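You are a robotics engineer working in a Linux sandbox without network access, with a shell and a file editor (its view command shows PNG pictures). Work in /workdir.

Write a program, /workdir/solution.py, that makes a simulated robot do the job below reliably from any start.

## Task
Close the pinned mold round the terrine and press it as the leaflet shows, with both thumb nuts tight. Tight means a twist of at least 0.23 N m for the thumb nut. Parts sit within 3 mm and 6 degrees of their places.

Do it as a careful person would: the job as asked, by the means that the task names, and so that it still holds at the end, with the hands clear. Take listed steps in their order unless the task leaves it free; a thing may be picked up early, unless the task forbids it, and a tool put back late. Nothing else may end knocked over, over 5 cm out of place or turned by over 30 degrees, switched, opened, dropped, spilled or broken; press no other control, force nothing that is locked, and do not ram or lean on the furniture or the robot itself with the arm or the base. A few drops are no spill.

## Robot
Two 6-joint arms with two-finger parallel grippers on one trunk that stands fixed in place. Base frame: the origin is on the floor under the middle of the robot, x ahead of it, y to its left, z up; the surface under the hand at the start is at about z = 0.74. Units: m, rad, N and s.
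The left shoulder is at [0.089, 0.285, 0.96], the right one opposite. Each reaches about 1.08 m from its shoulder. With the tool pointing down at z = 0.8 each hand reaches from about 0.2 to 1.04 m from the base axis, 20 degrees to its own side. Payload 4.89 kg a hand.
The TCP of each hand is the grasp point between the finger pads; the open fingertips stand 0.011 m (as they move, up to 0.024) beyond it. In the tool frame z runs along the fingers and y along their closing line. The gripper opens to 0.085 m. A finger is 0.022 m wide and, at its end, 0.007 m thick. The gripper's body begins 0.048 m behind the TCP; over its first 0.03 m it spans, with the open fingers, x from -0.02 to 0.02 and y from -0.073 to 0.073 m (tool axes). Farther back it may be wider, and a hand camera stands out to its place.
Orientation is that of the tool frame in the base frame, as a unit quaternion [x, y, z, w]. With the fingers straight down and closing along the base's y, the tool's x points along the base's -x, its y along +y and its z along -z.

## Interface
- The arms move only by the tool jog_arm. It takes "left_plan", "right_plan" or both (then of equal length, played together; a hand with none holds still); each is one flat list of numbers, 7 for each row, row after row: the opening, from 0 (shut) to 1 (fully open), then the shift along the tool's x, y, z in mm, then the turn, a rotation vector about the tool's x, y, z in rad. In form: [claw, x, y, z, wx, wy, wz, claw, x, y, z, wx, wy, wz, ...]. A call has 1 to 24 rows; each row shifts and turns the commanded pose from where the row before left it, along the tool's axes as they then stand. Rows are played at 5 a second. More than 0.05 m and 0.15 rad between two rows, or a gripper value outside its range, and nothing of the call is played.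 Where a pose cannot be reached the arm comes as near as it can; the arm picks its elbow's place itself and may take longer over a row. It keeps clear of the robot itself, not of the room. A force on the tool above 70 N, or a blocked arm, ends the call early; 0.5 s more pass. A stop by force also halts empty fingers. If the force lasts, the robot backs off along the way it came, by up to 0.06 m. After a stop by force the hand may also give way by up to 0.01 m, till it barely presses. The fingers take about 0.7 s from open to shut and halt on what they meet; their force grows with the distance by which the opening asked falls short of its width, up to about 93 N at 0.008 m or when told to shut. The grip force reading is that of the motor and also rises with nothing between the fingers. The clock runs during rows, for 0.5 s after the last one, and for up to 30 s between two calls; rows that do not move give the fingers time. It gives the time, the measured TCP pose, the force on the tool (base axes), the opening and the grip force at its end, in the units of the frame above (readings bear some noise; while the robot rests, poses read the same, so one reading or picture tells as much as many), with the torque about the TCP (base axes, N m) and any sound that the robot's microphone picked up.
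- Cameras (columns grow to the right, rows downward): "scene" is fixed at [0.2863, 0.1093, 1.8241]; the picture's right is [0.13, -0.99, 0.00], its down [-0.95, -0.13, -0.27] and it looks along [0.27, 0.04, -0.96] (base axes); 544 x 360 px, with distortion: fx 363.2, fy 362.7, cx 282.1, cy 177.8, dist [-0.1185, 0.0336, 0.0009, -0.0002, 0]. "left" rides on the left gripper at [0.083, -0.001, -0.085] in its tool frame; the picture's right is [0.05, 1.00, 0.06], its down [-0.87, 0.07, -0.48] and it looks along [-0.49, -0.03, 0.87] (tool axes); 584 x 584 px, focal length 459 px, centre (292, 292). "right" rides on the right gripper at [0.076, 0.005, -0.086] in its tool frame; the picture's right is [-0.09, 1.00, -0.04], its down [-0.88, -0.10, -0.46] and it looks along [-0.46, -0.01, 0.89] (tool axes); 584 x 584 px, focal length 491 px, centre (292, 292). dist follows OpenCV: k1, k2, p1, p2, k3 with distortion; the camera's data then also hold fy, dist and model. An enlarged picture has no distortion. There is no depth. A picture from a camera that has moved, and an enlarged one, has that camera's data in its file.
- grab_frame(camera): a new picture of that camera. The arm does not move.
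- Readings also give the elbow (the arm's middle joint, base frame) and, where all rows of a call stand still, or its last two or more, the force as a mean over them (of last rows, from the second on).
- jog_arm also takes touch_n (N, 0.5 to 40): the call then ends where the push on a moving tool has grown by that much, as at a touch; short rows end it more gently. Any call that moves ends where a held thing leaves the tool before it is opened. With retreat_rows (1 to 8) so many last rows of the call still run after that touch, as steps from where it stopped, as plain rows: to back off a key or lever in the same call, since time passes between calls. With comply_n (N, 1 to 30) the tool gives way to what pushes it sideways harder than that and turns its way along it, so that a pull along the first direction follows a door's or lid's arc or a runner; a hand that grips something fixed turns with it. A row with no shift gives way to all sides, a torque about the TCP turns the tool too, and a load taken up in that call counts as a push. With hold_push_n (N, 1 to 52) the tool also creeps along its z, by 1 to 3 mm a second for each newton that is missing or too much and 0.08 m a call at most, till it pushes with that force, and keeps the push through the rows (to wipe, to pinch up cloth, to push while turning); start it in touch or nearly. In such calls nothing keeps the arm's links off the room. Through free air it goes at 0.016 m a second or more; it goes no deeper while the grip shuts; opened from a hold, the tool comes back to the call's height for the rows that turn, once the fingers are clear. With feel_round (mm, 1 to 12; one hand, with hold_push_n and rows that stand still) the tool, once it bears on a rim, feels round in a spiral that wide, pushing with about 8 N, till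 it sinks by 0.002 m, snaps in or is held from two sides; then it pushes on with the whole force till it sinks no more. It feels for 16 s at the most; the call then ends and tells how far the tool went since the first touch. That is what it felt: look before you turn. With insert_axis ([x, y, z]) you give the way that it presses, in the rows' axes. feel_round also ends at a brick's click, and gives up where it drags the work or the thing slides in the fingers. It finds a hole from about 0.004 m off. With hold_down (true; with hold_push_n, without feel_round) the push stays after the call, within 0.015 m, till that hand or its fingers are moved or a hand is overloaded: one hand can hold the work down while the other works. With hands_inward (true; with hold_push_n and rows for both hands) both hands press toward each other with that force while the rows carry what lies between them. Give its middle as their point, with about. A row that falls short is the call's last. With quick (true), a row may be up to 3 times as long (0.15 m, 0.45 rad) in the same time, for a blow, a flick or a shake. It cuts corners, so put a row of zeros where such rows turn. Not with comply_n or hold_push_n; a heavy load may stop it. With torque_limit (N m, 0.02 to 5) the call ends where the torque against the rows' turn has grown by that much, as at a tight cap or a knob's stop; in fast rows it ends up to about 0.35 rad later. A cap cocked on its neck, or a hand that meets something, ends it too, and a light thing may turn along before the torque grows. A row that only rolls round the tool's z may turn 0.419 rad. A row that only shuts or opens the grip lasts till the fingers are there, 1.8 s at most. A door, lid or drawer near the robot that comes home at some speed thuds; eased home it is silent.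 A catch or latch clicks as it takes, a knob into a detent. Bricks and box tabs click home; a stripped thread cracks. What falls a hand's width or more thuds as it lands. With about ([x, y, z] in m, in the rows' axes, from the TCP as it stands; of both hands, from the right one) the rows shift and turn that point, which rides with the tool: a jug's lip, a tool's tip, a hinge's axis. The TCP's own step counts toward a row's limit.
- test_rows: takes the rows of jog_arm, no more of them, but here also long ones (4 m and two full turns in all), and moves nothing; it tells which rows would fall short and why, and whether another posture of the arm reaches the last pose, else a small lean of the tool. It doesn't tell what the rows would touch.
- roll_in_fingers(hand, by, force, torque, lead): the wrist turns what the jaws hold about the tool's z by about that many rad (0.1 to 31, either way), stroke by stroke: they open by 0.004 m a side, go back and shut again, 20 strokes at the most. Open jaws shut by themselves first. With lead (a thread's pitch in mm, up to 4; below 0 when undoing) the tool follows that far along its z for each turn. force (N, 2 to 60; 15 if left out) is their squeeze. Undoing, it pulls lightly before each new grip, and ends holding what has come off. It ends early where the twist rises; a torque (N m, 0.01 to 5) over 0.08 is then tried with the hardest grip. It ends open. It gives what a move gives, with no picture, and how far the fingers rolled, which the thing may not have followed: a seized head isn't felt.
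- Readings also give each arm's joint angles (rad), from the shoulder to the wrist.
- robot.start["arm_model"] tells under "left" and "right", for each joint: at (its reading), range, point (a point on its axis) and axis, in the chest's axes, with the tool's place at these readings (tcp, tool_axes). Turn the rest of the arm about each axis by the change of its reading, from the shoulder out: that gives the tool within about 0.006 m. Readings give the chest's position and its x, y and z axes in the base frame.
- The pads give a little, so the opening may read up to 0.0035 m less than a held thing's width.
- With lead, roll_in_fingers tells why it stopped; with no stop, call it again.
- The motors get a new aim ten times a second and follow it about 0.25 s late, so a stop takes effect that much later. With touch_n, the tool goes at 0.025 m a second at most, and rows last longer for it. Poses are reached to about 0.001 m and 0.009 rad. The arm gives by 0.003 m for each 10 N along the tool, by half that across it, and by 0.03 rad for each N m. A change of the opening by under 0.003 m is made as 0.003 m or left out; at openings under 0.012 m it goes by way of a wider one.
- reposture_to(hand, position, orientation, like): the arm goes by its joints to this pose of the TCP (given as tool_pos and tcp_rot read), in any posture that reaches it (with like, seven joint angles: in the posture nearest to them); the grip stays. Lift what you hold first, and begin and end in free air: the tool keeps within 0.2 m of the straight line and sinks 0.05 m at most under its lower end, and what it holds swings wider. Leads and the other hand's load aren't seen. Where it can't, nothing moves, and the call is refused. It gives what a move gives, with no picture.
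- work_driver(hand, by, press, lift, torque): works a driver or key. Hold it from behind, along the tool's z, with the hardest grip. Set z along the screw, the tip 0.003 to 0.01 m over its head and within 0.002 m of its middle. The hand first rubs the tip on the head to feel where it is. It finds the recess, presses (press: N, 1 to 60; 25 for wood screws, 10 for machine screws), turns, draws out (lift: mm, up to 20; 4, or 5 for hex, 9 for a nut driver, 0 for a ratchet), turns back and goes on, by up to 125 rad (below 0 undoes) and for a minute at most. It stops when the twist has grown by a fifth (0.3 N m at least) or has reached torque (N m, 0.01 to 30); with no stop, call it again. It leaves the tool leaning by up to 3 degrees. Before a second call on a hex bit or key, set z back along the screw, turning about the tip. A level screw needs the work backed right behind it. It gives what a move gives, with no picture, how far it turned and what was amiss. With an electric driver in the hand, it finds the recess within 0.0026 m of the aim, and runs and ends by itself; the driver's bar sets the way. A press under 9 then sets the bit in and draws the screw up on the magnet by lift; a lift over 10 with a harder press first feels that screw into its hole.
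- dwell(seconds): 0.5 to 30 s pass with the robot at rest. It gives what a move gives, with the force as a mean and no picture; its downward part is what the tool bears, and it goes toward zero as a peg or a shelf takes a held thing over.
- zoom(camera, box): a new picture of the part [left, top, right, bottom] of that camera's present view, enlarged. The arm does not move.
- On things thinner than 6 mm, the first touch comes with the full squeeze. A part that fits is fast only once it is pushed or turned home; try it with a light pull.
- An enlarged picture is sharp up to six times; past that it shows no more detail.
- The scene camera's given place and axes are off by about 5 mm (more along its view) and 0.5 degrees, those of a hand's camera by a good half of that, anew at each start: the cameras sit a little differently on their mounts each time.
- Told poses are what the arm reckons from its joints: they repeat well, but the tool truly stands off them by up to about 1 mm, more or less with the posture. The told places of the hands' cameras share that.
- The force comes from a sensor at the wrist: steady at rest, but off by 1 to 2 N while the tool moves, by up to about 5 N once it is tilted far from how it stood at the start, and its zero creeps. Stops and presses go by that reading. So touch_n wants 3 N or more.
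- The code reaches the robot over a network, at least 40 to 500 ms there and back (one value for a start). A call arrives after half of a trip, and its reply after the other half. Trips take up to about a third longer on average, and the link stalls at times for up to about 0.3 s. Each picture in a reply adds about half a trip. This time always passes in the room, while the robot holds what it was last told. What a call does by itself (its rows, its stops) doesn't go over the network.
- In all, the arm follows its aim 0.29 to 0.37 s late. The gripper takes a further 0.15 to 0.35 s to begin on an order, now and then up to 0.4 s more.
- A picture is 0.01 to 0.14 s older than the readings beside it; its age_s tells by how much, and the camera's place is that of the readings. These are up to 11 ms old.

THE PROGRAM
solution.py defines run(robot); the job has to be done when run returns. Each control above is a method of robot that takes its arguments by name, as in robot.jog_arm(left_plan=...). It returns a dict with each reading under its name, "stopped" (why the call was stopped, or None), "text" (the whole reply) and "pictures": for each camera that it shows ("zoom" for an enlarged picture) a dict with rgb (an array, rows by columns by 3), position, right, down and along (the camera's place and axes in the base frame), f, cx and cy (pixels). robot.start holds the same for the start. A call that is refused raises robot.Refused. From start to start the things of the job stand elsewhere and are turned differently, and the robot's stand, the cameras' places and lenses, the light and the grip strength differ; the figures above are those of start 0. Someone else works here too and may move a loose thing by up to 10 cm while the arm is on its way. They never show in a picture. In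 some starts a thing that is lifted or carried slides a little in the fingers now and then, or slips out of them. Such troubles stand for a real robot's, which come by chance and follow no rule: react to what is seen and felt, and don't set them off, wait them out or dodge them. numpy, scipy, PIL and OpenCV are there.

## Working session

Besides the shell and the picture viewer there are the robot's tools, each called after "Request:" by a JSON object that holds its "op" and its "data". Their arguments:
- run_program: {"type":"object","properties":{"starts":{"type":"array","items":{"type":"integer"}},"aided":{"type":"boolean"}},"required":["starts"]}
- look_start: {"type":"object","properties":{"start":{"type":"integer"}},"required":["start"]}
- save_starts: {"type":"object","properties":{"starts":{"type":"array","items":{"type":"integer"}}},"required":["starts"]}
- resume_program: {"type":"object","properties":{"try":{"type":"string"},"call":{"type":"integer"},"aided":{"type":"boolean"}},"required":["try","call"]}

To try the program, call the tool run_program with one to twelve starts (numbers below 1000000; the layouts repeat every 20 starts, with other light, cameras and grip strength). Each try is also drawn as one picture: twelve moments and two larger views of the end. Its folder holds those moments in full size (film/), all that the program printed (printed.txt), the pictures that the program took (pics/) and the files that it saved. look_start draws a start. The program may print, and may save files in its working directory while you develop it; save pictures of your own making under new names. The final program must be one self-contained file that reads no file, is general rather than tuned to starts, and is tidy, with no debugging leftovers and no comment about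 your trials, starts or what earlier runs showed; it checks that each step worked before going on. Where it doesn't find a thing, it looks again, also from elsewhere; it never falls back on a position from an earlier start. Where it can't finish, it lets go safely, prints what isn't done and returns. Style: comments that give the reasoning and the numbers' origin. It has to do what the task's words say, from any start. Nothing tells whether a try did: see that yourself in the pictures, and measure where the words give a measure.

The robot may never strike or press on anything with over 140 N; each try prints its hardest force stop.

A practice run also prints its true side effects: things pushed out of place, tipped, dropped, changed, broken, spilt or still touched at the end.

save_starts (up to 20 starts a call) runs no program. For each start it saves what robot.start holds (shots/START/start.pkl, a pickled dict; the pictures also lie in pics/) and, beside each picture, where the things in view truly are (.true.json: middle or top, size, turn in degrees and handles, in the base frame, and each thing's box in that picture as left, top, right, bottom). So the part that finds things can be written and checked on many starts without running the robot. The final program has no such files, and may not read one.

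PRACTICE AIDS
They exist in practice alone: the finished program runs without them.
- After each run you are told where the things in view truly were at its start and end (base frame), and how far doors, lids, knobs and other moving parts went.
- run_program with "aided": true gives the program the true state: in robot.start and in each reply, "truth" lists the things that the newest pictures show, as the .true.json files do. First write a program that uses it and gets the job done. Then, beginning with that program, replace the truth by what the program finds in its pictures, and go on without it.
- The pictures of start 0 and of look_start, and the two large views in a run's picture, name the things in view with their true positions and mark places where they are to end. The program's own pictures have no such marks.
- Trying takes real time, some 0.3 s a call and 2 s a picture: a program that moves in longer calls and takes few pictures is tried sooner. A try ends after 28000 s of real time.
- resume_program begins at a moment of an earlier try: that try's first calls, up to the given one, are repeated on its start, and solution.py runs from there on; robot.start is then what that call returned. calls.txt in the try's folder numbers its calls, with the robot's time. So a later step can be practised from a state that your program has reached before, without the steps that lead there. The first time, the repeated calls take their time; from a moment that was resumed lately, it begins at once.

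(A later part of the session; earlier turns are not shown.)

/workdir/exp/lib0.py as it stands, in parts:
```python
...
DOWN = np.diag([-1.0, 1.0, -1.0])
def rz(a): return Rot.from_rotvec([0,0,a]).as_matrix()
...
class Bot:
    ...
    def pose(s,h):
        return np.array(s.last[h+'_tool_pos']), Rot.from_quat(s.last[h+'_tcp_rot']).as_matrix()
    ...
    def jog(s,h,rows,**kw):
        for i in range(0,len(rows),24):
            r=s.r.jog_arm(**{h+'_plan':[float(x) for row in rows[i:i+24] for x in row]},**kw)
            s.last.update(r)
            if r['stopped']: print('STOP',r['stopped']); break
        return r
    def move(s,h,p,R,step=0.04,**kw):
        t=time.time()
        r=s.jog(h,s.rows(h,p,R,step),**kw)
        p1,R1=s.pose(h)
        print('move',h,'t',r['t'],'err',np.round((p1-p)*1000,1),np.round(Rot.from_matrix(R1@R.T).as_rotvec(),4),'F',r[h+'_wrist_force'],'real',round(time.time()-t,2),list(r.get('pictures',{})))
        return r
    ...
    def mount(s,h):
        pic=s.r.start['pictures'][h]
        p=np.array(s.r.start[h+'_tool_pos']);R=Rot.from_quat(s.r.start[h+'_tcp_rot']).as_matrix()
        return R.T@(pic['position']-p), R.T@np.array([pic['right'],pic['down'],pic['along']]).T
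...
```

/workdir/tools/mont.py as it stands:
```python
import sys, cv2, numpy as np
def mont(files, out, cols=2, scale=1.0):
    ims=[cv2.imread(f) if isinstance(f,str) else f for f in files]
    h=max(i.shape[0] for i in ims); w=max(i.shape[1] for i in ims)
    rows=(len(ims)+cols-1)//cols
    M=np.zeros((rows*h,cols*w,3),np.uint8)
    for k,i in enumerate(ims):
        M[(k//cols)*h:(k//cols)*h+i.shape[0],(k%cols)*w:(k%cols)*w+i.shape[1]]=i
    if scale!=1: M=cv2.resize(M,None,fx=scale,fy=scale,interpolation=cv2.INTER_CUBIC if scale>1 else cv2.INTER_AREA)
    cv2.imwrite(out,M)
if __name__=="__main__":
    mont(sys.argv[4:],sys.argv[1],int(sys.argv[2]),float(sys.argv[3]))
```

Request:
{"op": "run_program", "data": {"starts": [9], "aided": true}}

```text
start 9: the program ran to its end; ended at 84 s after 59 calls; force stops 0; side effects: none; picture: runs/004_start9/film.png
truly, at the start (base frame, m): terrine press base middle [0.439, -0.003, 0.801], turned -160.0 degrees; pork terrine middle [0.432, -0.289, 0.754], turned 91.0 degrees; long mold wall middle [0.535, 0.287, 0.761], turned -100.0 degrees; long mold wall middle [0.598, 0.289, 0.761], turned -85.0 degrees; short mold wall middle [0.737, 0.288, 0.761], turned 61.0 degrees; short mold wall middle [0.36, 0.314, 0.761], turned -68.0 degrees; mold pin middle [0.734, 0.063, 0.779], turned -101.0 degrees; mold pin middle [0.728, 0.023, 0.779], turned -101.0 degrees; mold pin middle [0.721, -0.016, 0.779], turned -101.0 degrees; mold pin middle [0.713, -0.056, 0.779], turned -101.0 degrees; pressing plate middle [0.704, -0.283, 0.749], turned -72.0 degrees; press bar middle [0.643, 0.012, 0.736], turned -87.0 degrees; press spacer middle [0.83, -0.294, 0.736], turned 80.0 degrees; press spacer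 middle [0.56, -0.199, 0.736], turned -48.0 degrees; thumb nut middle [0.823, 0.22, 0.739], turned -134.0 degrees; thumb nut middle [0.367, 0.169, 0.739], turned -41.0 degrees
truly, at the end (base frame, m): terrine press base middle [0.439, -0.003, 0.801], turned -160.0 degrees; pork terrine middle [0.432, -0.289, 0.754], turned 91.0 degrees; long mold wall middle [0.535, 0.287, 0.761], turned -100.0 degrees; long mold wall middle [0.598, 0.289, 0.761], turned -85.0 degrees; short mold wall middle [0.737, 0.288, 0.761], turned 61.0 degrees; short mold wall middle [0.36, 0.314, 0.761], turned -68.0 degrees; mold pin middle [0.734, 0.063, 0.779], turned -101.0 degrees; mold pin middle [0.728, 0.023, 0.779], turned -101.0 degrees; mold pin middle [0.721, -0.016, 0.779], turned -101.0 degrees; mold pin middle [0.713, -0.056, 0.779], turned -101.0 degrees; pressing plate middle [0.704, -0.283, 0.749], turned -72.0 degrees; press bar middle [0.643, 0.012, 0.736], turned -87.0 degrees; press spacer middle [0.83, -0.294, 0.736], turned 80.0 degrees; press spacer middle [0.56, -0.199, 0.736], turned -48.0 degrees; thumb nut middle [0.823, 0.22, 0.739], turned -134.0 degrees; thumb nut middle [0.367, 0.169, 0.739], turned -41.0 degrees
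: 0, 'foot_top_z': [0.73, 0.792]}, {'name': 'mold pin', 'centre': [0.734, 0.063, 0.779], 'size': [0.014, 0.014, 0.086], 'yaw': -101.0, 'tilt': 2, 'foot_top_z': [0.736, 0.823]}, {'name': 'mold pin', 'centre': [0.728, 0.023, 0.779], 'size': [0.014, 0.014, 0.086], 'yaw': -101.0, 'tilt': 2, 'foot_top_z': [0.736, 0.823]}, {'name': 'mold pin', 'centre': [0.721, -0.016, 0.779], 'size': [0.014, 0.014, 0.086], 'yaw': -101.0, 'tilt': 2, 'foot_top_z': [0.736, 0.823]}, {'name': 'mold pin', 'centre': [0.713, -0.056, 0.779], 'size': [0.014, 0.014, 0.086], 'yaw': -101.0, 'tilt': 2, 'foot_top_z': [0.736, 0.823]}, {'name': 'pressing plate', 'centre': [0.704, -0.283, 0.749], 'size': [0.168, 0.062, 0.038], 'yaw': -72.0, 'tilt': 0, 'foot_top_z': [0.73, 0.768]}, {'name': 'press bar', 'centre': [0.643, 0.012, 0.736], 'size': [0.29, 0.024, 0.012], 'yaw': -87.0, 'tilt': 0, 'foot_top_z': [0.73, 0.742]}, {'name': 'press spacer', 'centre': [0.83, -0.294, 0.736], 'size': [0.022, 0.022, 0.012], 'yaw': 80.0, 'tilt': 0, 'foot_top_z': [0.73, 0.742]}, {'name': 'press spacer', 'centre': [0.56, -0.199, 0.736], 'size': [0.022, 0.022, 0.012], 'yaw': -48.0, 'tilt': 0, 'foot_top_z': [0.73, 0.742]}, {'name': 'thumb nut', 'centre': [0.823, 0.22, 0.739], 'size': [0.032, 0.032, 0.017], 'yaw': -134.0, 'tilt': 0, 'foot_top_z': [0.73, 0.747]}, {'name': 'thumb nut', 'centre': [0.367, 0.169, 0.739], 'size': [0.032, 0.032, 0.017], 'yaw': -41.0, 'tilt': 0, 'foot_top_z': [0.73, 0.747]}], 'pictures': {}}
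left hand would fall short: row 1 (row 1: the arm would meet the other arm; short by 0.059 m and 0.0 rad; no clear posture reaches the last pose from here; it does with the tool turned by [0.0, -0.524, 0.0] rad about the base axes)
t: 83.6
left_tool_pos: [0.6006, 0.2003, 1.0504]
left_tcp_rot: [0.708, 0.706, 0.001, 0.001]
left_wrist_force: [-0.4, 0.6, -0.4]
left_mean force: [-0.46, 0.43, -0.09]
left_moment: [-0.12, -0.05, -0.03]
left_opening: 0.0124
left_grip_force: 0.1
left_joint angles: [0.154, 0.201, 0.0, 1.587, 1.789, 1.571, -1.421]
left_elbow: [0.1431, 0.4002, 1.3762]
right_tool_pos: [0.6306, -0.192, 1.2376]
right_tcp_rot: [-0.561, 0.562, 0.427, 0.433]
right_wrist_force: [1.3, -0.6, -0.7]
right_mean force: [1.23, -0.81, -0.58]
right_moment: [0.08, 0.06, 0.1]
right_opening: 0.0851
right_grip_force: 0.1
right_joint angles: [-0.248, 0.204, 0.0, 1.391, 0.873, 0.354, -2.332]
right_elbow: [0.145, -0.434, 1.3761]
chest position: [-0.0, 0.0, 0.96]
chest axes: [[1.0, 0.0, 0.0], [0.0, 1.0, 0.0], [0.0, 0.0, 1.0]]
```

```bash
cd /workdir && head -42 runs/004_start9/printed.txt | cut -c1-260; P=runs/004_start9/pics; F=($(ls $P/*.png | tail -23)); python3 tools/mont.py v/a.png 4 0.8 ${F[0]} ${F[1]} ${F[3]} ${F[4]} ${F[5]} ${F[6]} ${F[7]} ${F[10]} ${F[12]} ${F[13]} ${F[16]} ${F[17]};  python3 tools/mont.py v/b.png 3 0.8 ${F[@]:18:5} ${F[15]}
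```

```text
move left t 2.9 err [-1.4 -0.5 -0.1] [-0.004  0.    -0.002] F [0.3, -0.1, 0.0] real 2.2 []
move right t 4.6 err [ 0.1 -0.1 -0.1] [-0.0029  0.0009 -0.0007] F [0.2, 0.0, 0.1] real 1.28 []
move right t 8.1 err [ 0.6 -0.  -0.3] [ 0.0069 -0.0018  0.0014] F [0.5, 0.2, -1.7] real 2.28 []
move right t 12.0 err [-0.4 -0.6 -0.1] [-0.0042 -0.0018 -0.0052] F [0.7, 0.7, -0.6] real 2.51 []
move right t 15.3 err [-0.5 -1.1  0.6] [-0.0015  0.0044  0.0042] F [0.5, 0.3, -0.3] real 2.07 []
move right t 18.3 err [ 0.6 -0.  -1. ] [ 0.006  -0.0053  0.0001] F [0.8, 0.2, -0.9] real 1.85 []
move right t 21.3 err [-0.9  0.4 -0.3] [-0.0062  0.0083 -0.0013] F [0.6, -0.3, -1.0] real 1.81 []
move right t 23.9 err [-1.  -1.4 -1.3] [ 0.0063 -0.0066 -0.0004] F [1.5, 1.0, -1.6] real 1.55 []
move right t 27.2 err [-0.5  0.9 -1.1] [-0.0017  0.0024  0.0022] F [-0.6, -0.1, -0.5] real 2.34 []
move right t 29.7 err [ 0.1 -0.2 -0.4] [-0.0039 -0.0026 -0.0007] F [0.4, 0.6, -0.7] real 1.64 []
move right t 32.1 err [ 0.2  0.7 -1. ] [0.    0.006 0.   ] F [0.1, -0.1, 0.2] real 1.48 []
move right t 35.5 err [ 0.2  0.  -0.1] [ 0.0026 -0.0029  0.005 ] F [1.0, 1.0, -0.1] real 2.39 []
move right t 38.5 err [-0.4 -0.5  0.5] [ 0.0035 -0.0012 -0.0042] F [0.4, 0.5, -0.4] real 1.91 []
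move right t 40.8 err [ 0.5 -0.1 -0.7] [-0.0037 -0.0023  0.0033] F [1.3, 1.0, -0.5] real 1.56 []
move right t 42.6 err [-0.3 -0.5  0.7] [-0.0007  0.0016 -0.0052] F [1.2, 0.2, -0.1] real 1.14 []
move right t 45.6 err [ 0.1 -0.2 -0. ] [-0.0007  0.0011  0.0056] F [1.4, 0.8, -0.3] real 2.04 []
move right t 48.5 err [-0.2 -0.1  0.3] [-0.0017  0.0008 -0.0013] F [0.0, 0.4, -0.9] real 1.85 []
move right t 50.8 err [0.1 0.  0.3] [-0.0003 -0.007   0.0004] F [0.3, 0.5, -0.9] real 1.51 []
move right t 53.6 err [-0.1  0.2 -0.5] [ 0.0062 -0.0005  0.002 ] F [0.5, 1.1, -0.3] real 1.8 []
move right t 57.1 err [-0.1 -0.5 -0.3] [-0.002  0.008 -0.002] F [-0.4, 0.7, -1.1] real 2.36 []
move left t 60.8 err [ 0.5 -0.4  0. ] [ 0.    -0.002  0.   ] F [-0.2, 0.8, 0.3] real 3.01 []
move right t 64.6 err [-0.2 -0.4  1.1] [-0.0011 -0.005  -0.0074] F [1.0, -0.9, -0.7] real 2.77 []
move left t 65.7 err [0.6 0.1 0.2] [ 0.    -0.002  0.   ] F [-0.4, 0.2, 0.1] real 1.1 []
grip left 0.085 t 66.9 0.0851 0.1 [-0.4, 0.3, 0.2]
move left t 70.6 err [-0.1  0.3  0.3] [-0.0028  0.0028  0.0028] F [-0.1, 0.6, 0.3] real 2.34 []
grip left 0.085 t 71.8 0.0851 0.1 [0.1, 0.5, -0.1]
move left t 73.3 err [-0.1  0.1  0.4] [0.0057 0.0028 0.0028] F [-0.3, 0.5, 0.3] real 0.91 []
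grip left 0.06 t 74.9 0.0605 0.0 [0.1, 0.2, 0.7]
move left t 76.4 err [-0.6 -0.5 -1. ] [-0.0014 -0.0014 -0.0057] F [0.0, 0.6, 0.2] real 0.83 []
grip left 0.035 t 78.0 0.0352 0.0 [0.0, 0.4, 0.1]
move left t 79.6 err [0.7 0.3 0.3] [ 0.     -0.0028 -0.0028] F [-0.4, 0.5, -0.1] real 0.96 []
grip left 0.012 t 81.1 0.0124 0.1 [-0.4, 0.3, -0.2]
left hand would fall short: row 2 (row 2: joint 3 at its end (1 is at the shoulder); short by 0.588 m and 0.0 rad; no clear posture reaches the last pose from here)
{'stopped': None, 'text': 'every row is in reach', 'every row is in reach': '', 'truth': [{'name': 'terrine press base', 'centre': [0.439, -0.003, 0.801], 'size': [0.29, 0.11, 0.142], 'yaw': -160.0, 'tilt': 0, 'foot_top_z': [0.73, 0.872]}, {'name': 'pork terri
left hand would fall short: row 1 (row 1: the arm would meet the other arm; short by 0.059 m and 0.0 rad; no clear posture reaches the last pose from here; it does with the tool turned by [0.0, -0.524, 0.0] rad about the base axes)
t: 83.6
left_tool_pos: [0.6006, 0.2003, 1.0504]
left_tcp_rot: [0.708, 0.706, 0.001, 0.001]
left_wrist_force: [-0.4, 0.6, -0.4]
left_mean force: [-0.46, 0.43, -0.09]
left_moment: [-0.12, -0.05, -0.03]
left_opening: 0.0124
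```

View /workdir/v/a.png

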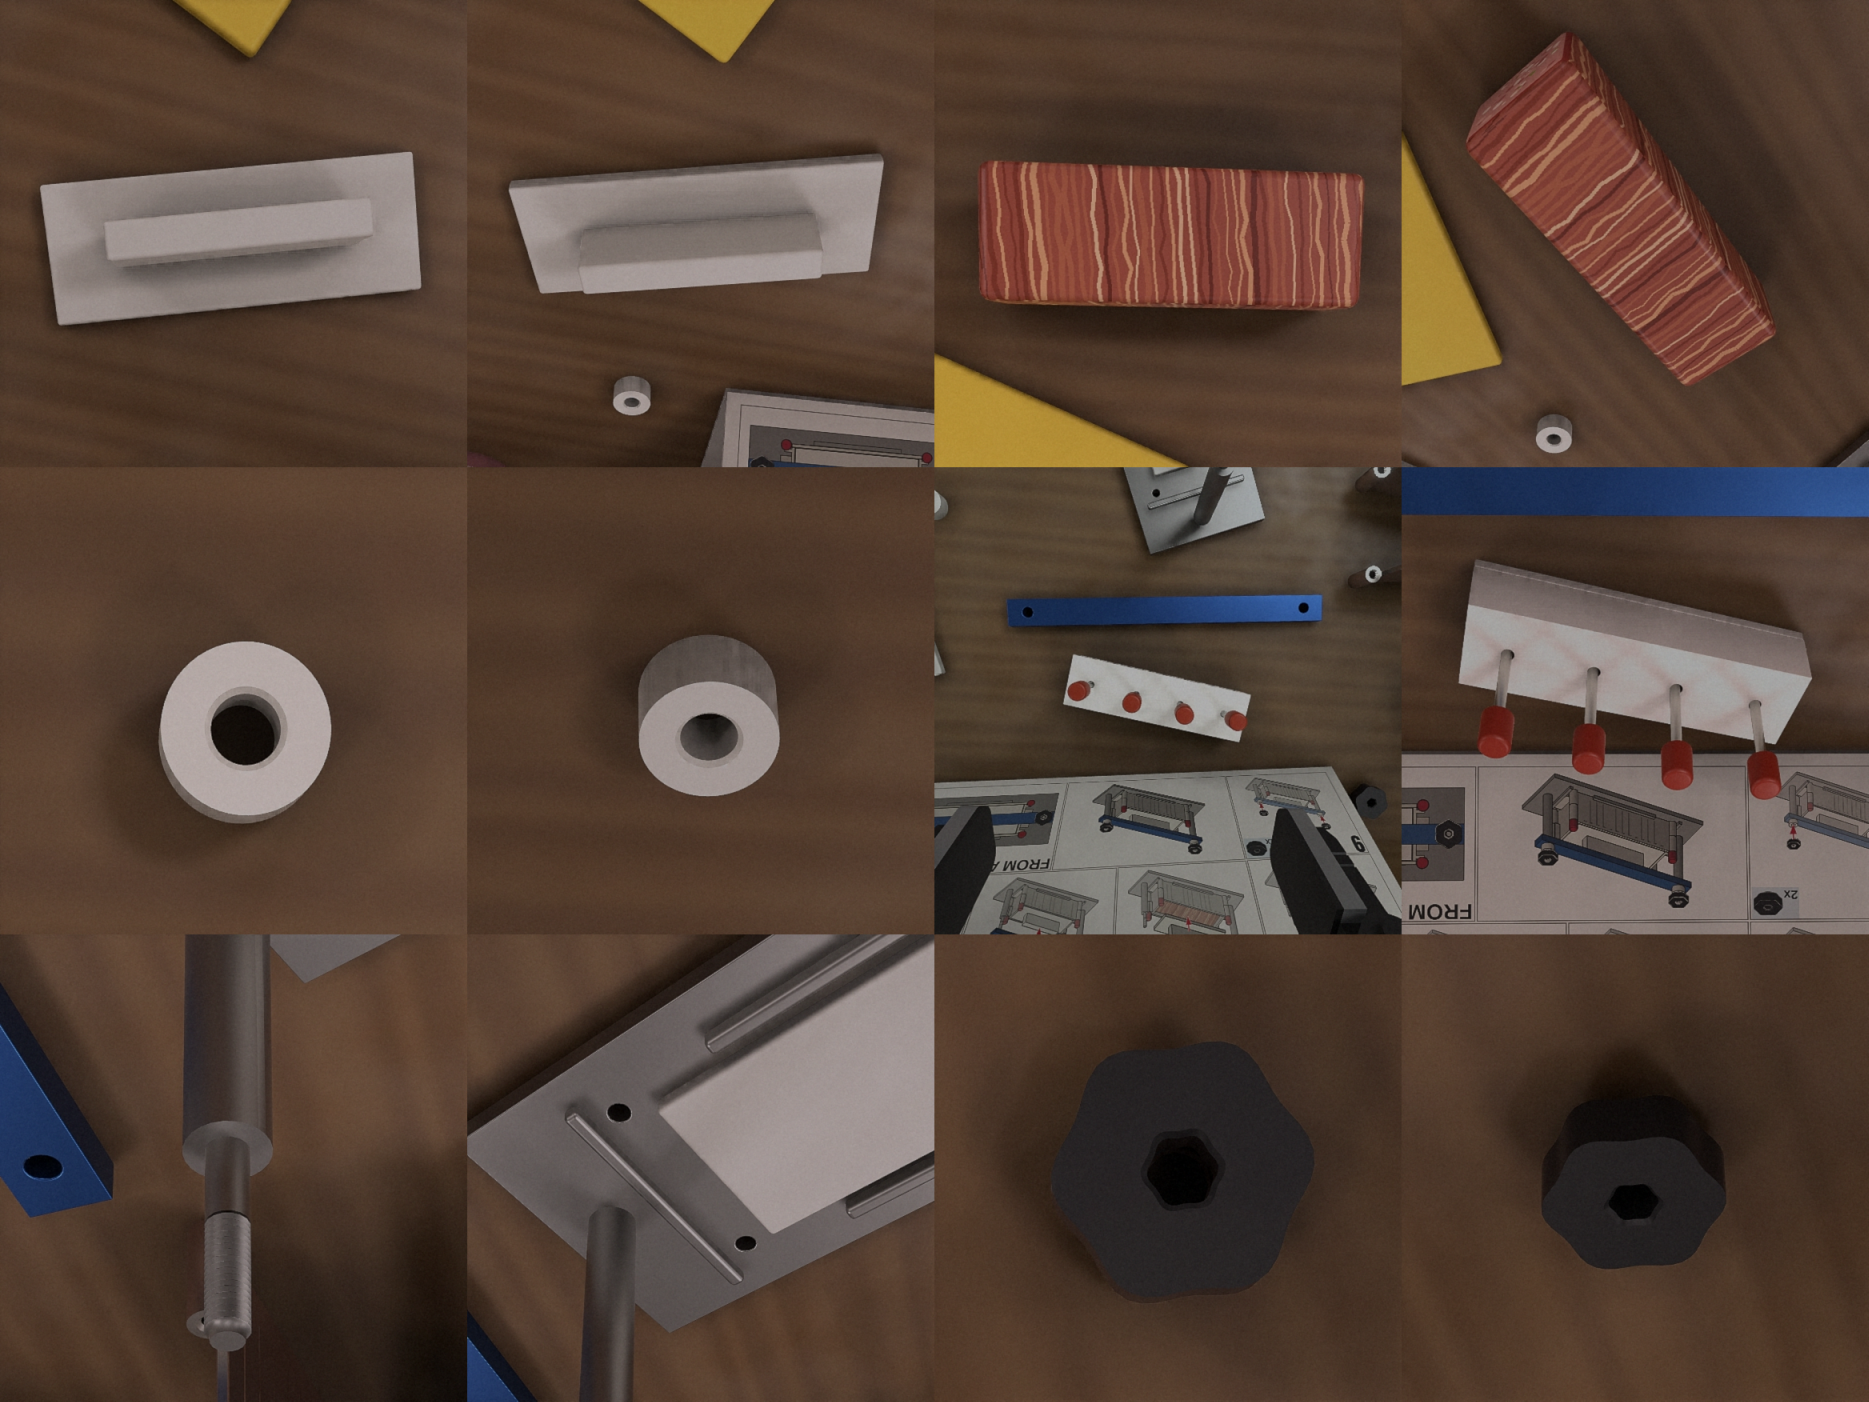

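View /workdir/v/b.png

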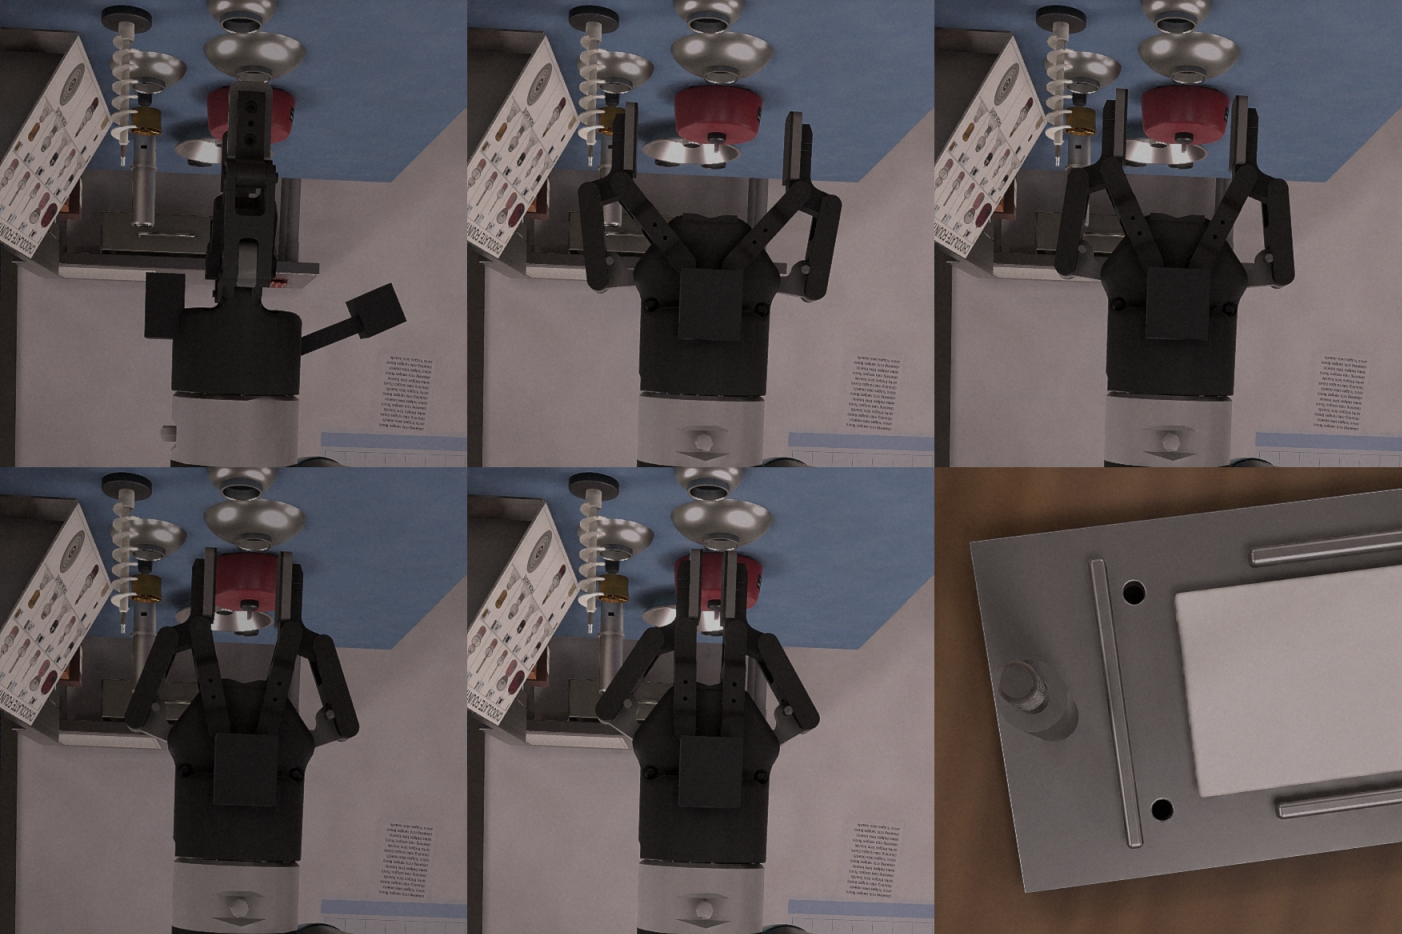

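```bash
cd /workdir && cat > exp/e3.py <<'EOF'
def run(robot):
    b=Bot(robot); T=robot.start; h='left'
    P=np.array([0.5,0.1,1.0]); R=rz(0.5)@DOWN
    b.move(h,P,R)
    def rep(tag):
        p1,R1=b.pose(h); print(tag,b.last['t'],np.round((p1-P)*1000,1),np.round(Rot.from_matrix(R1@R.T).as_rotvec()*1000,1),b.last[h+'_wrist_force'],b.last[h+'_moment'])
    for i in range(3):
        b.last.update(robot.dwell(seconds=0.5)); rep('dwell')
    for i in range(4):
        b.jog(h,[[1,0,0,0,0,0,0]]); rep('zero')
    for d in ([0.3,0,0],)*6+([-0.3,0,0],)*6+([0,0.3,0],)*5+([0,-0.3,0],)*5+([0,0,-1],)*4+([0,0,1],)*4+([0,0,-20],[0,0,20])*3:
        b.jog(h,[[1,*(R.T@d),0,0,0]]); rep(str(d))
    for w in ([0.003,0,0],)*4+([-0.003,0,0],)*4+([0,0,0.003],)*4+([0,0,-0.003],)*4:
        b.jog(h,[[1,0,0,0,*(R.T@w)]]); rep(str(w))
    for k in range(4):
        b.move(h,P+[0.02*k,0,0],rz(0.3*k)@DOWN)
        r=robot.grab_frame(camera=h); pic=r['pictures'][h]; p,Rr=b.pose(h)
        print(list(r.keys()),np.round(Rr.T@(pic['position']-p)*1000,2),np.round(Rot.from_matrix(Rr.T@np.array([pic['right'],pic['down'],pic['along']]).T).as_rotvec()*1000,1))
EOF
cat exp/lib0.py exp/e3.py > solution.py
```

```text
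(no output)
```

Request:
{"op": "run_program", "data": {"starts": [9], "aided": true}}

```text
start 9: the program ran to its end; ended at 79 s after 68 calls; force stops 0; side effects: none; picture: runs/005_start9/film.png
truly, at the start (base frame, m): terrine press base middle [0.439, -0.003, 0.801], turned -160.0 degrees; pork terrine middle [0.432, -0.289, 0.754], turned 91.0 degrees; long mold wall middle [0.535, 0.287, 0.761], turned -100.0 degrees; long mold wall middle [0.598, 0.289, 0.761], turned -85.0 degrees; short mold wall middle [0.737, 0.288, 0.761], turned 61.0 degrees; short mold wall middle [0.36, 0.314, 0.761], turned -68.0 degrees; mold pin middle [0.734, 0.063, 0.779], turned -101.0 degrees; mold pin middle [0.728, 0.023, 0.779], turned -101.0 degrees; mold pin middle [0.721, -0.016, 0.779], turned -101.0 degrees; mold pin middle [0.713, -0.056, 0.779], turned -101.0 degrees; pressing plate middle [0.704, -0.283, 0.749], turned -72.0 degrees; press bar middle [0.643, 0.012, 0.736], turned -87.0 degrees; press spacer middle [0.83, -0.294, 0.736], turned 80.0 degrees; press spacer middle [0.56, -0.199, 0.736], turned -48.0 degrees; thumb nut middle [0.823, 0.22, 0.739], turned -134.0 degrees; thumb nut middle [0.367, 0.169, 0.739], turned -41.0 degrees
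truly, at the end (base frame, m): terrine press base middle [0.439, -0.003, 0.801], turned -160.0 degrees; pork terrine middle [0.432, -0.289, 0.754], turned 91.0 degrees; long mold wall middle [0.535, 0.287, 0.761], turned -100.0 degrees; long mold wall middle [0.598, 0.289, 0.761], turned -85.0 degrees; short mold wall middle [0.737, 0.288, 0.761], turned 61.0 degrees; short mold wall middle [0.36, 0.314, 0.761], turned -68.0 degrees; mold pin middle [0.734, 0.063, 0.779], turned -101.0 degrees; mold pin middle [0.728, 0.023, 0.779], turned -101.0 degrees; mold pin middle [0.721, -0.016, 0.779], turned -101.0 degrees; mold pin middle [0.713, -0.056, 0.779], turned -101.0 degrees; pressing plate middle [0.704, -0.283, 0.749], turned -72.0 degrees; press bar middle [0.643, 0.012, 0.736], turned -87.0 degrees; press spacer middle [0.83, -0.294, 0.736], turned 80.0 degrees; press spacer middle [0.56, -0.199, 0.736], turned -48.0 degrees; thumb nut middle [0.823, 0.22, 0.739], turned -134.0 degrees; thumb nut middle [0.367, 0.169, 0.739], turned -41.0 degrees
-0.4, -0.1, -0.3] [0.01, -0.06, -0.03]
[0, 0, -20] 50.8 [ -0.1   0.2 -19.9] [-1.4 -2.4  3. ] [-0.1, 0.1, 0.7] [-0.03, -0.02, 0.01]
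[0, 0, 20] 51.9 [-0.3  0.5  0.2] [-0.9 -4.4  3. ] [-0.4, 0.2, -0.6] [-0.04, -0.07, 0.0]
[0.003, 0, 0] 53.1 [-0.3  0.6  0. ] [-1.4 -2.4  3. ] [-0.4, 0.1, -0.2] [-0.03, -0.07, 0.01]
[0.003, 0, 0] 54.2 [-0.4  0.5  0. ] [ 7.3 -4.3  3. ] [-0.5, -0.1, -0.4] [-0.01, -0.07, -0.03]
[0.003, 0, 0] 55.4 [-0.3  0.5  0. ] [ 7.3 -4.3  3. ] [-0.4, -0.1, -0.2] [-0.01, -0.06, -0.03]
[0.003, 0, 0] 56.5 [-0.3  0.4  0. ] [ 7.3 -4.3  3. ] [-0.8, -0.2, -0.3] [0.01, -0.12, -0.03]
[-0.003, 0, 0] 57.7 [-0.3  0.4  0. ] [ 7.3 -4.3  3. ] [-0.6, -0.3, -0.1] [0.02, -0.1, -0.03]
[-0.003, 0, 0] 58.8 [-0.3  0.5  0. ] [ 7.3 -4.3  3. ] [-0.4, -0.2, -0.3] [0.01, -0.07, -0.03]
[-0.003, 0, 0] 60.0 [-0.3  0.5  0. ] [ 7.3 -4.3  3. ] [-0.4, -0.2, -0.3] [0.01, -0.06, -0.03]
[-0.003, 0, 0] 61.1 [-0.3  0.5  0.1] [-3.4 -2.9  1.1] [-0.3, -0.1, -0.1] [-0.01, -0.04, 0.0]
[0, 0, 0.003] 62.3 [-0.3  0.5  0.1] [-1.4 -2.4  1.1] [-0.6, 0.1, -0.3] [-0.03, -0.1, -0.01]
[0, 0, 0.003] 63.4 [-0.3  0.5  0.1] [-1.4 -2.4  1.1] [-0.8, 0.0, 0.0] [-0.01, -0.12, 0.0]
[0, 0, 0.003] 64.6 [-0.3  0.5  0.1] [-1.4 -2.4 11.8] [-0.6, 0.0, -0.2] [-0.01, -0.08, -0.02]
[0, 0, 0.003] 65.7 [-0.3  0.5  0.1] [-1.4 -2.4 11.8] [-0.7, 0.1, -0.4] [-0.03, -0.09, -0.03]
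[0, 0, -0.003] 66.9 [-0.3  0.5  0.1] [-1.4 -2.4 11.8] [-0.6, -0.1, -0.4] [-0.01, -0.09, -0.01]
[0, 0, -0.003] 68.0 [-0.3  0.5  0.1] [-1.4 -2.4 11.8] [-0.6, -0.1, -0.2] [-0.01, -0.08, -0.02]
[0, 0, -0.003] 69.2 [-0.3  0.5  0.1] [-1.4 -2.4  3. ] [-0.6, -0.1, -0.5] [0.0, -0.08, -0.01]
[0, 0, -0.003] 70.3 [-0.3  0.5  0.1] [-1.4 -2.4  3. ] [-0.5, 0.2, -0.3] [-0.03, -0.06, -0.02]
move left t 72.1 err [-0.5 -0.5  0.1] [ 0.004  0.006 -0.008] F [-0.3, 0.6, 0.2] real 1.23 []
['stopped', 'text', 'taken', 'truth', 'pictures'] [ 75.7   -0.37 -83.75] [-425.4 -317.4 1615.7]
move left t 74.1 err [0.5 0.7 0.1] [-0.0059 -0.0009  0.0093] F [-0.3, -0.1, 0.4] real 1.15 []
['stopped', 'text', 'taken', 'truth', 'pictures'] [ 7.564e+01 -8.000e-02 -8.383e+01] [-427.1 -316.9 1619. ]
move left t 76.0 err [-0.1 -0.2  0.1] [ 0.0038  0.0012 -0.0071] F [-0.6, 0.4, -0.1] real 1.28 []
['stopped', 'text', 'taken', 'truth', 'pictures'] [ 7.562e+01 -3.000e-02 -8.419e+01] [-426.  -318.6 1618. ]
move left t 78.0 err [-0.5  0.1 -0.6] [ 0.0044 -0.0045  0.0023] F [-0.4, 0.1, -0.6] real 1.15 []
['stopped', 'text', 'taken', 'truth', 'pictures'] [ 75.47  -0.33 -84.47] [-426.7 -319.8 1617.9]
```

```bash
cd /workdir && head -64 runs/005_start9/printed.txt
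```

```text
move left t 2.0 err [-0.5 -0.4  0.1] [ 0.0029 -0.0034  0.0035] F [0.0, 0.8, 0.2] real 1.42 []
dwell 3.4 [-0.2 -0.1  0.2] [ 0.5 -1.9  3. ] [0.0, 0.4, 0.7] [-0.07, 0.01, 0.0]
dwell 4.6 [-0.2 -0.1  0.1] [ 0.5 -1.9  3. ] [0.3, 0.5, 0.3] [-0.08, 0.04, 0.0]
dwell 5.9 [-0.2 -0.1  0.1] [ 0.5 -1.9  3. ] [0.1, 0.8, 0.5] [-0.11, 0.03, 0.0]
zero 7.0 [-0.2 -0.1  0.1] [ 0.5 -1.9  3. ] [0.2, 0.6, 0.2] [-0.1, 0.05, 0.0]
zero 8.2 [-0.2 -0.1  0.1] [ 0.5 -1.9  3. ] [0.0, 0.6, 0.4] [-0.09, 0.02, 0.0]
zero 9.3 [-0.2 -0.1  0.1] [ 0.5 -1.9  3. ] [0.1, 0.4, 0.5] [-0.07, 0.04, -0.01]
zero 10.5 [-0.2 -0.1  0.1] [ 0.5 -1.9  3. ] [0.2, 0.6, 0.5] [-0.09, 0.03, 0.0]
[0.3, 0, 0] 11.6 [-0.2 -0.1  0.1] [ 0.5 -1.9  3. ] [0.2, 0.5, 0.3] [-0.08, 0.03, 0.0]
[0.3, 0, 0] 12.8 [-0.2 -0.1  0.1] [ 0.5 -1.9  3. ] [0.2, 0.6, 0.4] [-0.1, 0.03, 0.0]
[0.3, 0, 0] 13.9 [1.  0.  0.2] [ 0.5 -1.9  3. ] [-0.1, 0.3, 0.2] [-0.08, 0.01, -0.01]
[0.3, 0, 0] 15.1 [ 1.  -0.1  0.3] [ 0.5 -1.9  3. ] [0.2, 0.5, 0.2] [-0.1, 0.05, -0.01]
[0.3, 0, 0] 16.3 [ 1.  -0.1  0.2] [ 0.5 -1.9  3. ] [0.1, 0.5, 0.2] [-0.1, 0.03, -0.01]
[0.3, 0, 0] 17.4 [2.3 0.9 0.1] [ 0.5 -1.9  3. ] [-0.2, -0.1, 0.2] [-0.01, -0.01, 0.0]
[-0.3, 0, 0] 18.6 [1.9 0.6 0.1] [ 0.5 -1.9  3. ] [-0.5, -0.1, 0.1] [-0.01, -0.06, -0.01]
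[-0.3, 0, 0] 19.7 [1.9 0.6 0.1] [ 0.5 -1.9  3. ] [-0.1, -0.1, -0.1] [0.0, 0.0, -0.01]
[-0.3, 0, 0] 20.9 [0.7 0.5 0.5] [ 0.5 -1.9  3. ] [0.3, 0.0, 0.1] [-0.01, 0.05, 0.02]
[-0.3, 0, 0] 22.0 [0.7 0.6 0.4] [ 0.5 -1.9  3. ] [0.1, 0.0, -0.2] [-0.02, 0.02, 0.01]
[-0.3, 0, 0] 23.2 [0.7 0.6 0.4] [ 0.5 -1.9  3. ] [-0.1, 0.0, -0.2] [-0.01, -0.01, 0.01]
[-0.3, 0, 0] 24.3 [-0.3  0.6  0.4] [ 0.5 -1.9  3. ] [0.0, 0.2, 0.4] [-0.03, 0.0, 0.0]
[0, 0.3, 0] 25.4 [-0.3  0.6  0.4] [ 0.5 -1.9  3. ] [0.0, 0.2, 0.1] [-0.03, 0.0, 0.0]
[0, 0.3, 0] 26.6 [-0.3  0.6  0.4] [ 0.5 -1.9  3. ] [-0.2, 0.2, 0.4] [-0.03, -0.03, 0.01]
[0, 0.3, 0] 27.7 [-0.3  0.6  0.4] [ 0.5 -1.9  3. ] [-0.2, 0.0, 0.3] [-0.01, -0.03, 0.0]
[0, 0.3, 0] 28.9 [-0.2  1.4  0.4] [ 0.5 -1.9  3. ] [0.1, 0.2, 0.3] [-0.04, 0.0, 0.0]
[0, 0.3, 0] 30.0 [-0.3  1.3  0.4] [ 0.5 -1.9  3. ] [-0.2, -0.1, 0.1] [-0.02, -0.03, 0.0]
[0, -0.3, 0] 31.2 [-0.3  1.3  0.4] [ 0.5 -1.9  3. ] [0.1, -0.2, 0.4] [0.0, 0.01, 0.0]
[0, -0.3, 0] 32.3 [-0.3  1.3  0.4] [ 0.5 -1.9  3. ] [0.3, 0.0, 0.2] [-0.03, 0.03, 0.01]
[0, -0.3, 0] 33.5 [-0.4  0.5  0.3] [ 0.5 -1.9  3. ] [0.3, 0.4, 0.0] [-0.07, 0.03, -0.02]
[0, -0.3, 0] 34.6 [-0.3  0.5  0.3] [ 0.5 -1.9  3. ] [0.3, 0.3, 0.4] [-0.05, 0.04, -0.02]
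[0, -0.3, 0] 35.8 [-0.3  0.5  0.3] [ 0.5 -1.9  3. ] [0.1, 0.0, -0.1] [-0.01, 0.02, -0.01]
[0, 0, -1] 36.9 [-0.2  0.5 -0.6] [ 0.5 -1.9  3. ] [0.4, 0.1, 0.2] [-0.02, 0.07, 0.0]
[0, 0, -1] 38.1 [-0.3  0.4 -1.7] [ 0.5 -1.9  3. ] [-0.2, 0.3, 0.3] [-0.06, -0.03, 0.01]
[0, 0, -1] 39.2 [-0.2  0.4 -2.7] [ 0.5 -1.9  3. ] [0.0, 0.1, 0.8] [-0.02, 0.02, 0.02]
[0, 0, -1] 40.4 [-0.2  0.5 -3.7] [ 0.5 -1.9  3. ] [-0.1, 0.4, 0.5] [-0.07, 0.01, 0.02]
[0, 0, 1] 41.5 [-0.2  0.4 -2.7] [ 0.5 -1.9  3. ] [-0.2, 0.2, 0.7] [-0.06, -0.01, 0.01]
[0, 0, 1] 42.7 [-0.2  0.5 -1.8] [ 0.5 -1.9  3. ] [-0.3, 0.4, 0.0] [-0.08, -0.03, 0.0]
[0, 0, 1] 43.8 [-0.2  0.5 -1.7] [ 0.5 -1.9  3. ] [0.0, 0.2, 0.2] [-0.05, 0.01, 0.01]
[0, 0, 1] 45.0 [-0.3  0.5  0. ] [ 0.5 -1.9  3. ] [-0.1, 0.2, 0.3] [-0.07, 0.0, 0.0]
[0, 0, -20] 46.1 [ -0.1   0.3 -20.3] [ 0.5 -1.9  3. ] [-0.1, 0.2, 0.4] [-0.06, -0.02, 0.0]
[0, 0, 20] 47.3 [-0.3  0.6 -0.1] [-0.9 -4.4  3. ] [-0.2, -0.2, -0.1] [-0.02, -0.02, -0.02]
[0, 0, -20] 48.5 [ -0.3   0.6 -19.9] [-1.4 -2.4  3. ] [-0.5, 0.2, 0.7] [-0.06, -0.07, 0.02]
[0, 0, 20] 49.6 [-0.3  0.3  0.1] [-0.9 -4.4  3. ] [-0.4, -0.1, -0.3] [0.01, -0.06, -0.03]
[0, 0, -20] 50.8 [ -0.1   0.2 -19.9] [-1.4 -2.4  3. ] [-0.1, 0.1, 0.7] [-0.03, -0.02, 0.01]
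[0, 0, 20] 51.9 [-0.3  0.5  0.2] [-0.9 -4.4  3. ] [-0.4, 0.2, -0.6] [-0.04, -0.07, 0.0]
[0.003, 0, 0] 53.1 [-0.3  0.6  0. ] [-1.4 -2.4  3. ] [-0.4, 0.1, -0.2] [-0.03, -0.07, 0.01]
[0.003, 0, 0] 54.2 [-0.4  0.5  0. ] [ 7.3 -4.3  3. ] [-0.5, -0.1, -0.4] [-0.01, -0.07, -0.03]
[0.003, 0, 0] 55.4 [-0.3  0.5  0. ] [ 7.3 -4.3  3. ] [-0.4, -0.1, -0.2] [-0.01, -0.06, -0.03]
[0.003, 0, 0] 56.5 [-0.3  0.4  0. ] [ 7.3 -4.3  3. ] [-0.8, -0.2, -0.3] [0.01, -0.12, -0.03]
[-0.003, 0, 0] 57.7 [-0.3  0.4  0. ] [ 7.3 -4.3  3. ] [-0.6, -0.3, -0.1] [0.02, -0.1, -0.03]
[-0.003, 0, 0] 58.8 [-0.3  0.5  0. ] [ 7.3 -4.3  3. ] [-0.4, -0.2, -0.3] [0.01, -0.07, -0.03]
[-0.003, 0, 0] 60.0 [-0.3  0.5  0. ] [ 7.3 -4.3  3. ] [-0.4, -0.2, -0.3] [0.01, -0.06, -0.03]
[-0.003, 0, 0] 61.1 [-0.3  0.5  0.1] [-3.4 -2.9  1.1] [-0.3, -0.1, -0.1] [-0.01, -0.04, 0.0]
[0, 0, 0.003] 62.3 [-0.3  0.5  0.1] [-1.4 -2.4  1.1] [-0.6, 0.1, -0.3] [-0.03, -0.1, -0.01]
[0, 0, 0.003] 63.4 [-0.3  0.5  0.1] [-1.4 -2.4  1.1] [-0.8, 0.0, 0.0] [-0.01, -0.12, 0.0]
[0, 0, 0.003] 64.6 [-0.3  0.5  0.1] [-1.4 -2.4 11.8] [-0.6, 0.0, -0.2] [-0.01, -0.08, -0.02]
[0, 0, 0.003] 65.7 [-0.3  0.5  0.1] [-1.4 -2.4 11.8] [-0.7, 0.1, -0.4] [-0.03, -0.09, -0.03]
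[0, 0, -0.003] 66.9 [-0.3  0.5  0.1] [-1.4 -2.4 11.8] [-0.6, -0.1, -0.4] [-0.01, -0.09, -0.01]
[0, 0, -0.003] 68.0 [-0.3  0.5  0.1] [-1.4 -2.4 11.8] [-0.6, -0.1, -0.2] [-0.01, -0.08, -0.02]
[0, 0, -0.003] 69.2 [-0.3  0.5  0.1] [-1.4 -2.4  3. ] [-0.6, -0.1, -0.5] [0.0, -0.08, -0.01]
[0, 0, -0.003] 70.3 [-0.3  0.5  0.1] [-1.4 -2.4  3. ] [-0.5, 0.2, -0.3] [-0.03, -0.06, -0.02]
move left t 72.1 err [-0.5 -0.5  0.1] [ 0.004  0.006 -0.008] F [-0.3, 0.6, 0.2] real 1.23 []
['stopped', 'text', 'taken', 'truth', 'pictures'] [ 75.7   -0.37 -83.75] [-425.4 -317.4 1615.7]
move left t 74.1 err [0.5 0.7 0.1] [-0.0059 -0.0009  0.0093] F [-0.3, -0.1, 0.4] real 1.15 []
['stopped', 'text', 'taken', 'truth', 'pictures'] [ 7.564e+01 -8.000e-02 -8.383e+01] [-427.1 -316.9 1619. ]
```

```bash
cd /workdir && cat > exp/e4.py <<'EOF'
def run(robot):
    b=Bot(robot); h='left'
    mp,mR=b.mount(h)
    cmd=list(b.pose(h))
    def seg(p,R,step=0.04,n=None):
        p0,R0=cmd
        w=Rot.from_matrix(R0.T@R).as_rotvec()
        if n is None: n=int(max(1,np.ceil(np.linalg.norm(p-p0)/step),np.ceil(np.linalg.norm(w)/0.14)))
        out=[];Rk=R0
        for k in range(n):
            out.append([1,*(Rk.T@(p-p0)/n*1000),*(w/n)]); Rk=Rk@Rot.from_rotvec(w/n).as_matrix()
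        cmd[:]=p,R
        return out
    def rep(tag):
        pic=robot.grab_frame(camera=h)['pictures'][h]
        R1=np.array([pic['right'],pic['down'],pic['along']]).T@mR.T; p1=pic['position']-R1@mp
        p2,R2=b.pose(h)
        print(tag,b.last['t'],np.round((p1-cmd[0])*1000,2),np.round(Rot.from_matrix(R1@cmd[1].T).as_rotvec()*1000,1),'| call',np.round((p2-cmd[0])*1000,1))
    rng=np.random.default_rng(0); Z=[[1,0,0,0,0,0,0]]
    for k in range(5):
        P=np.array([0.5,0.1,1.05])+rng.uniform(-1,1,3)*[0.1,0.2,0.02]; R=rz(rng.uniform(-1,1))@DOWN
        b.jog(h,seg(P,R)+Z); rep('far')
        b.jog(h,seg(P+[0,0,0.004],rz(0.03)@R)+seg(P,R)+Z); rep(' wig')
        P=P+[0.0004,0,0]
        b.jog(h,seg(P+[0,0,0.003],R)+seg(P,R)+Z); rep(' hopx')
        P=P+[0,0.0004,0]
        b.jog(h,seg(P+[0,0,0.003],R)+seg(P,R)+Z); rep(' hopy')
        P=P+[0,-0.0004,0]
        b.jog(h,seg(P+[0,0,0.003],R)+seg(P,R)+Z); rep(' hop-y')
        P=P+[0,0,-0.04]
        b.jog(h,seg(P,R,0.02)+Z); rep(' down')
        P=P+[0,0,-0.02]
        b.jog(h,seg(P,R,0.005)+Z,touch_n=5); rep(' touch')
        P=P+[0,0,-0.005]
        b.jog(h,seg(P,R,0.001)+Z,touch_n=5); rep(' slow')
EOF
cat exp/lib0.py exp/e4.py > solution.py
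```

```text
(no output)
```

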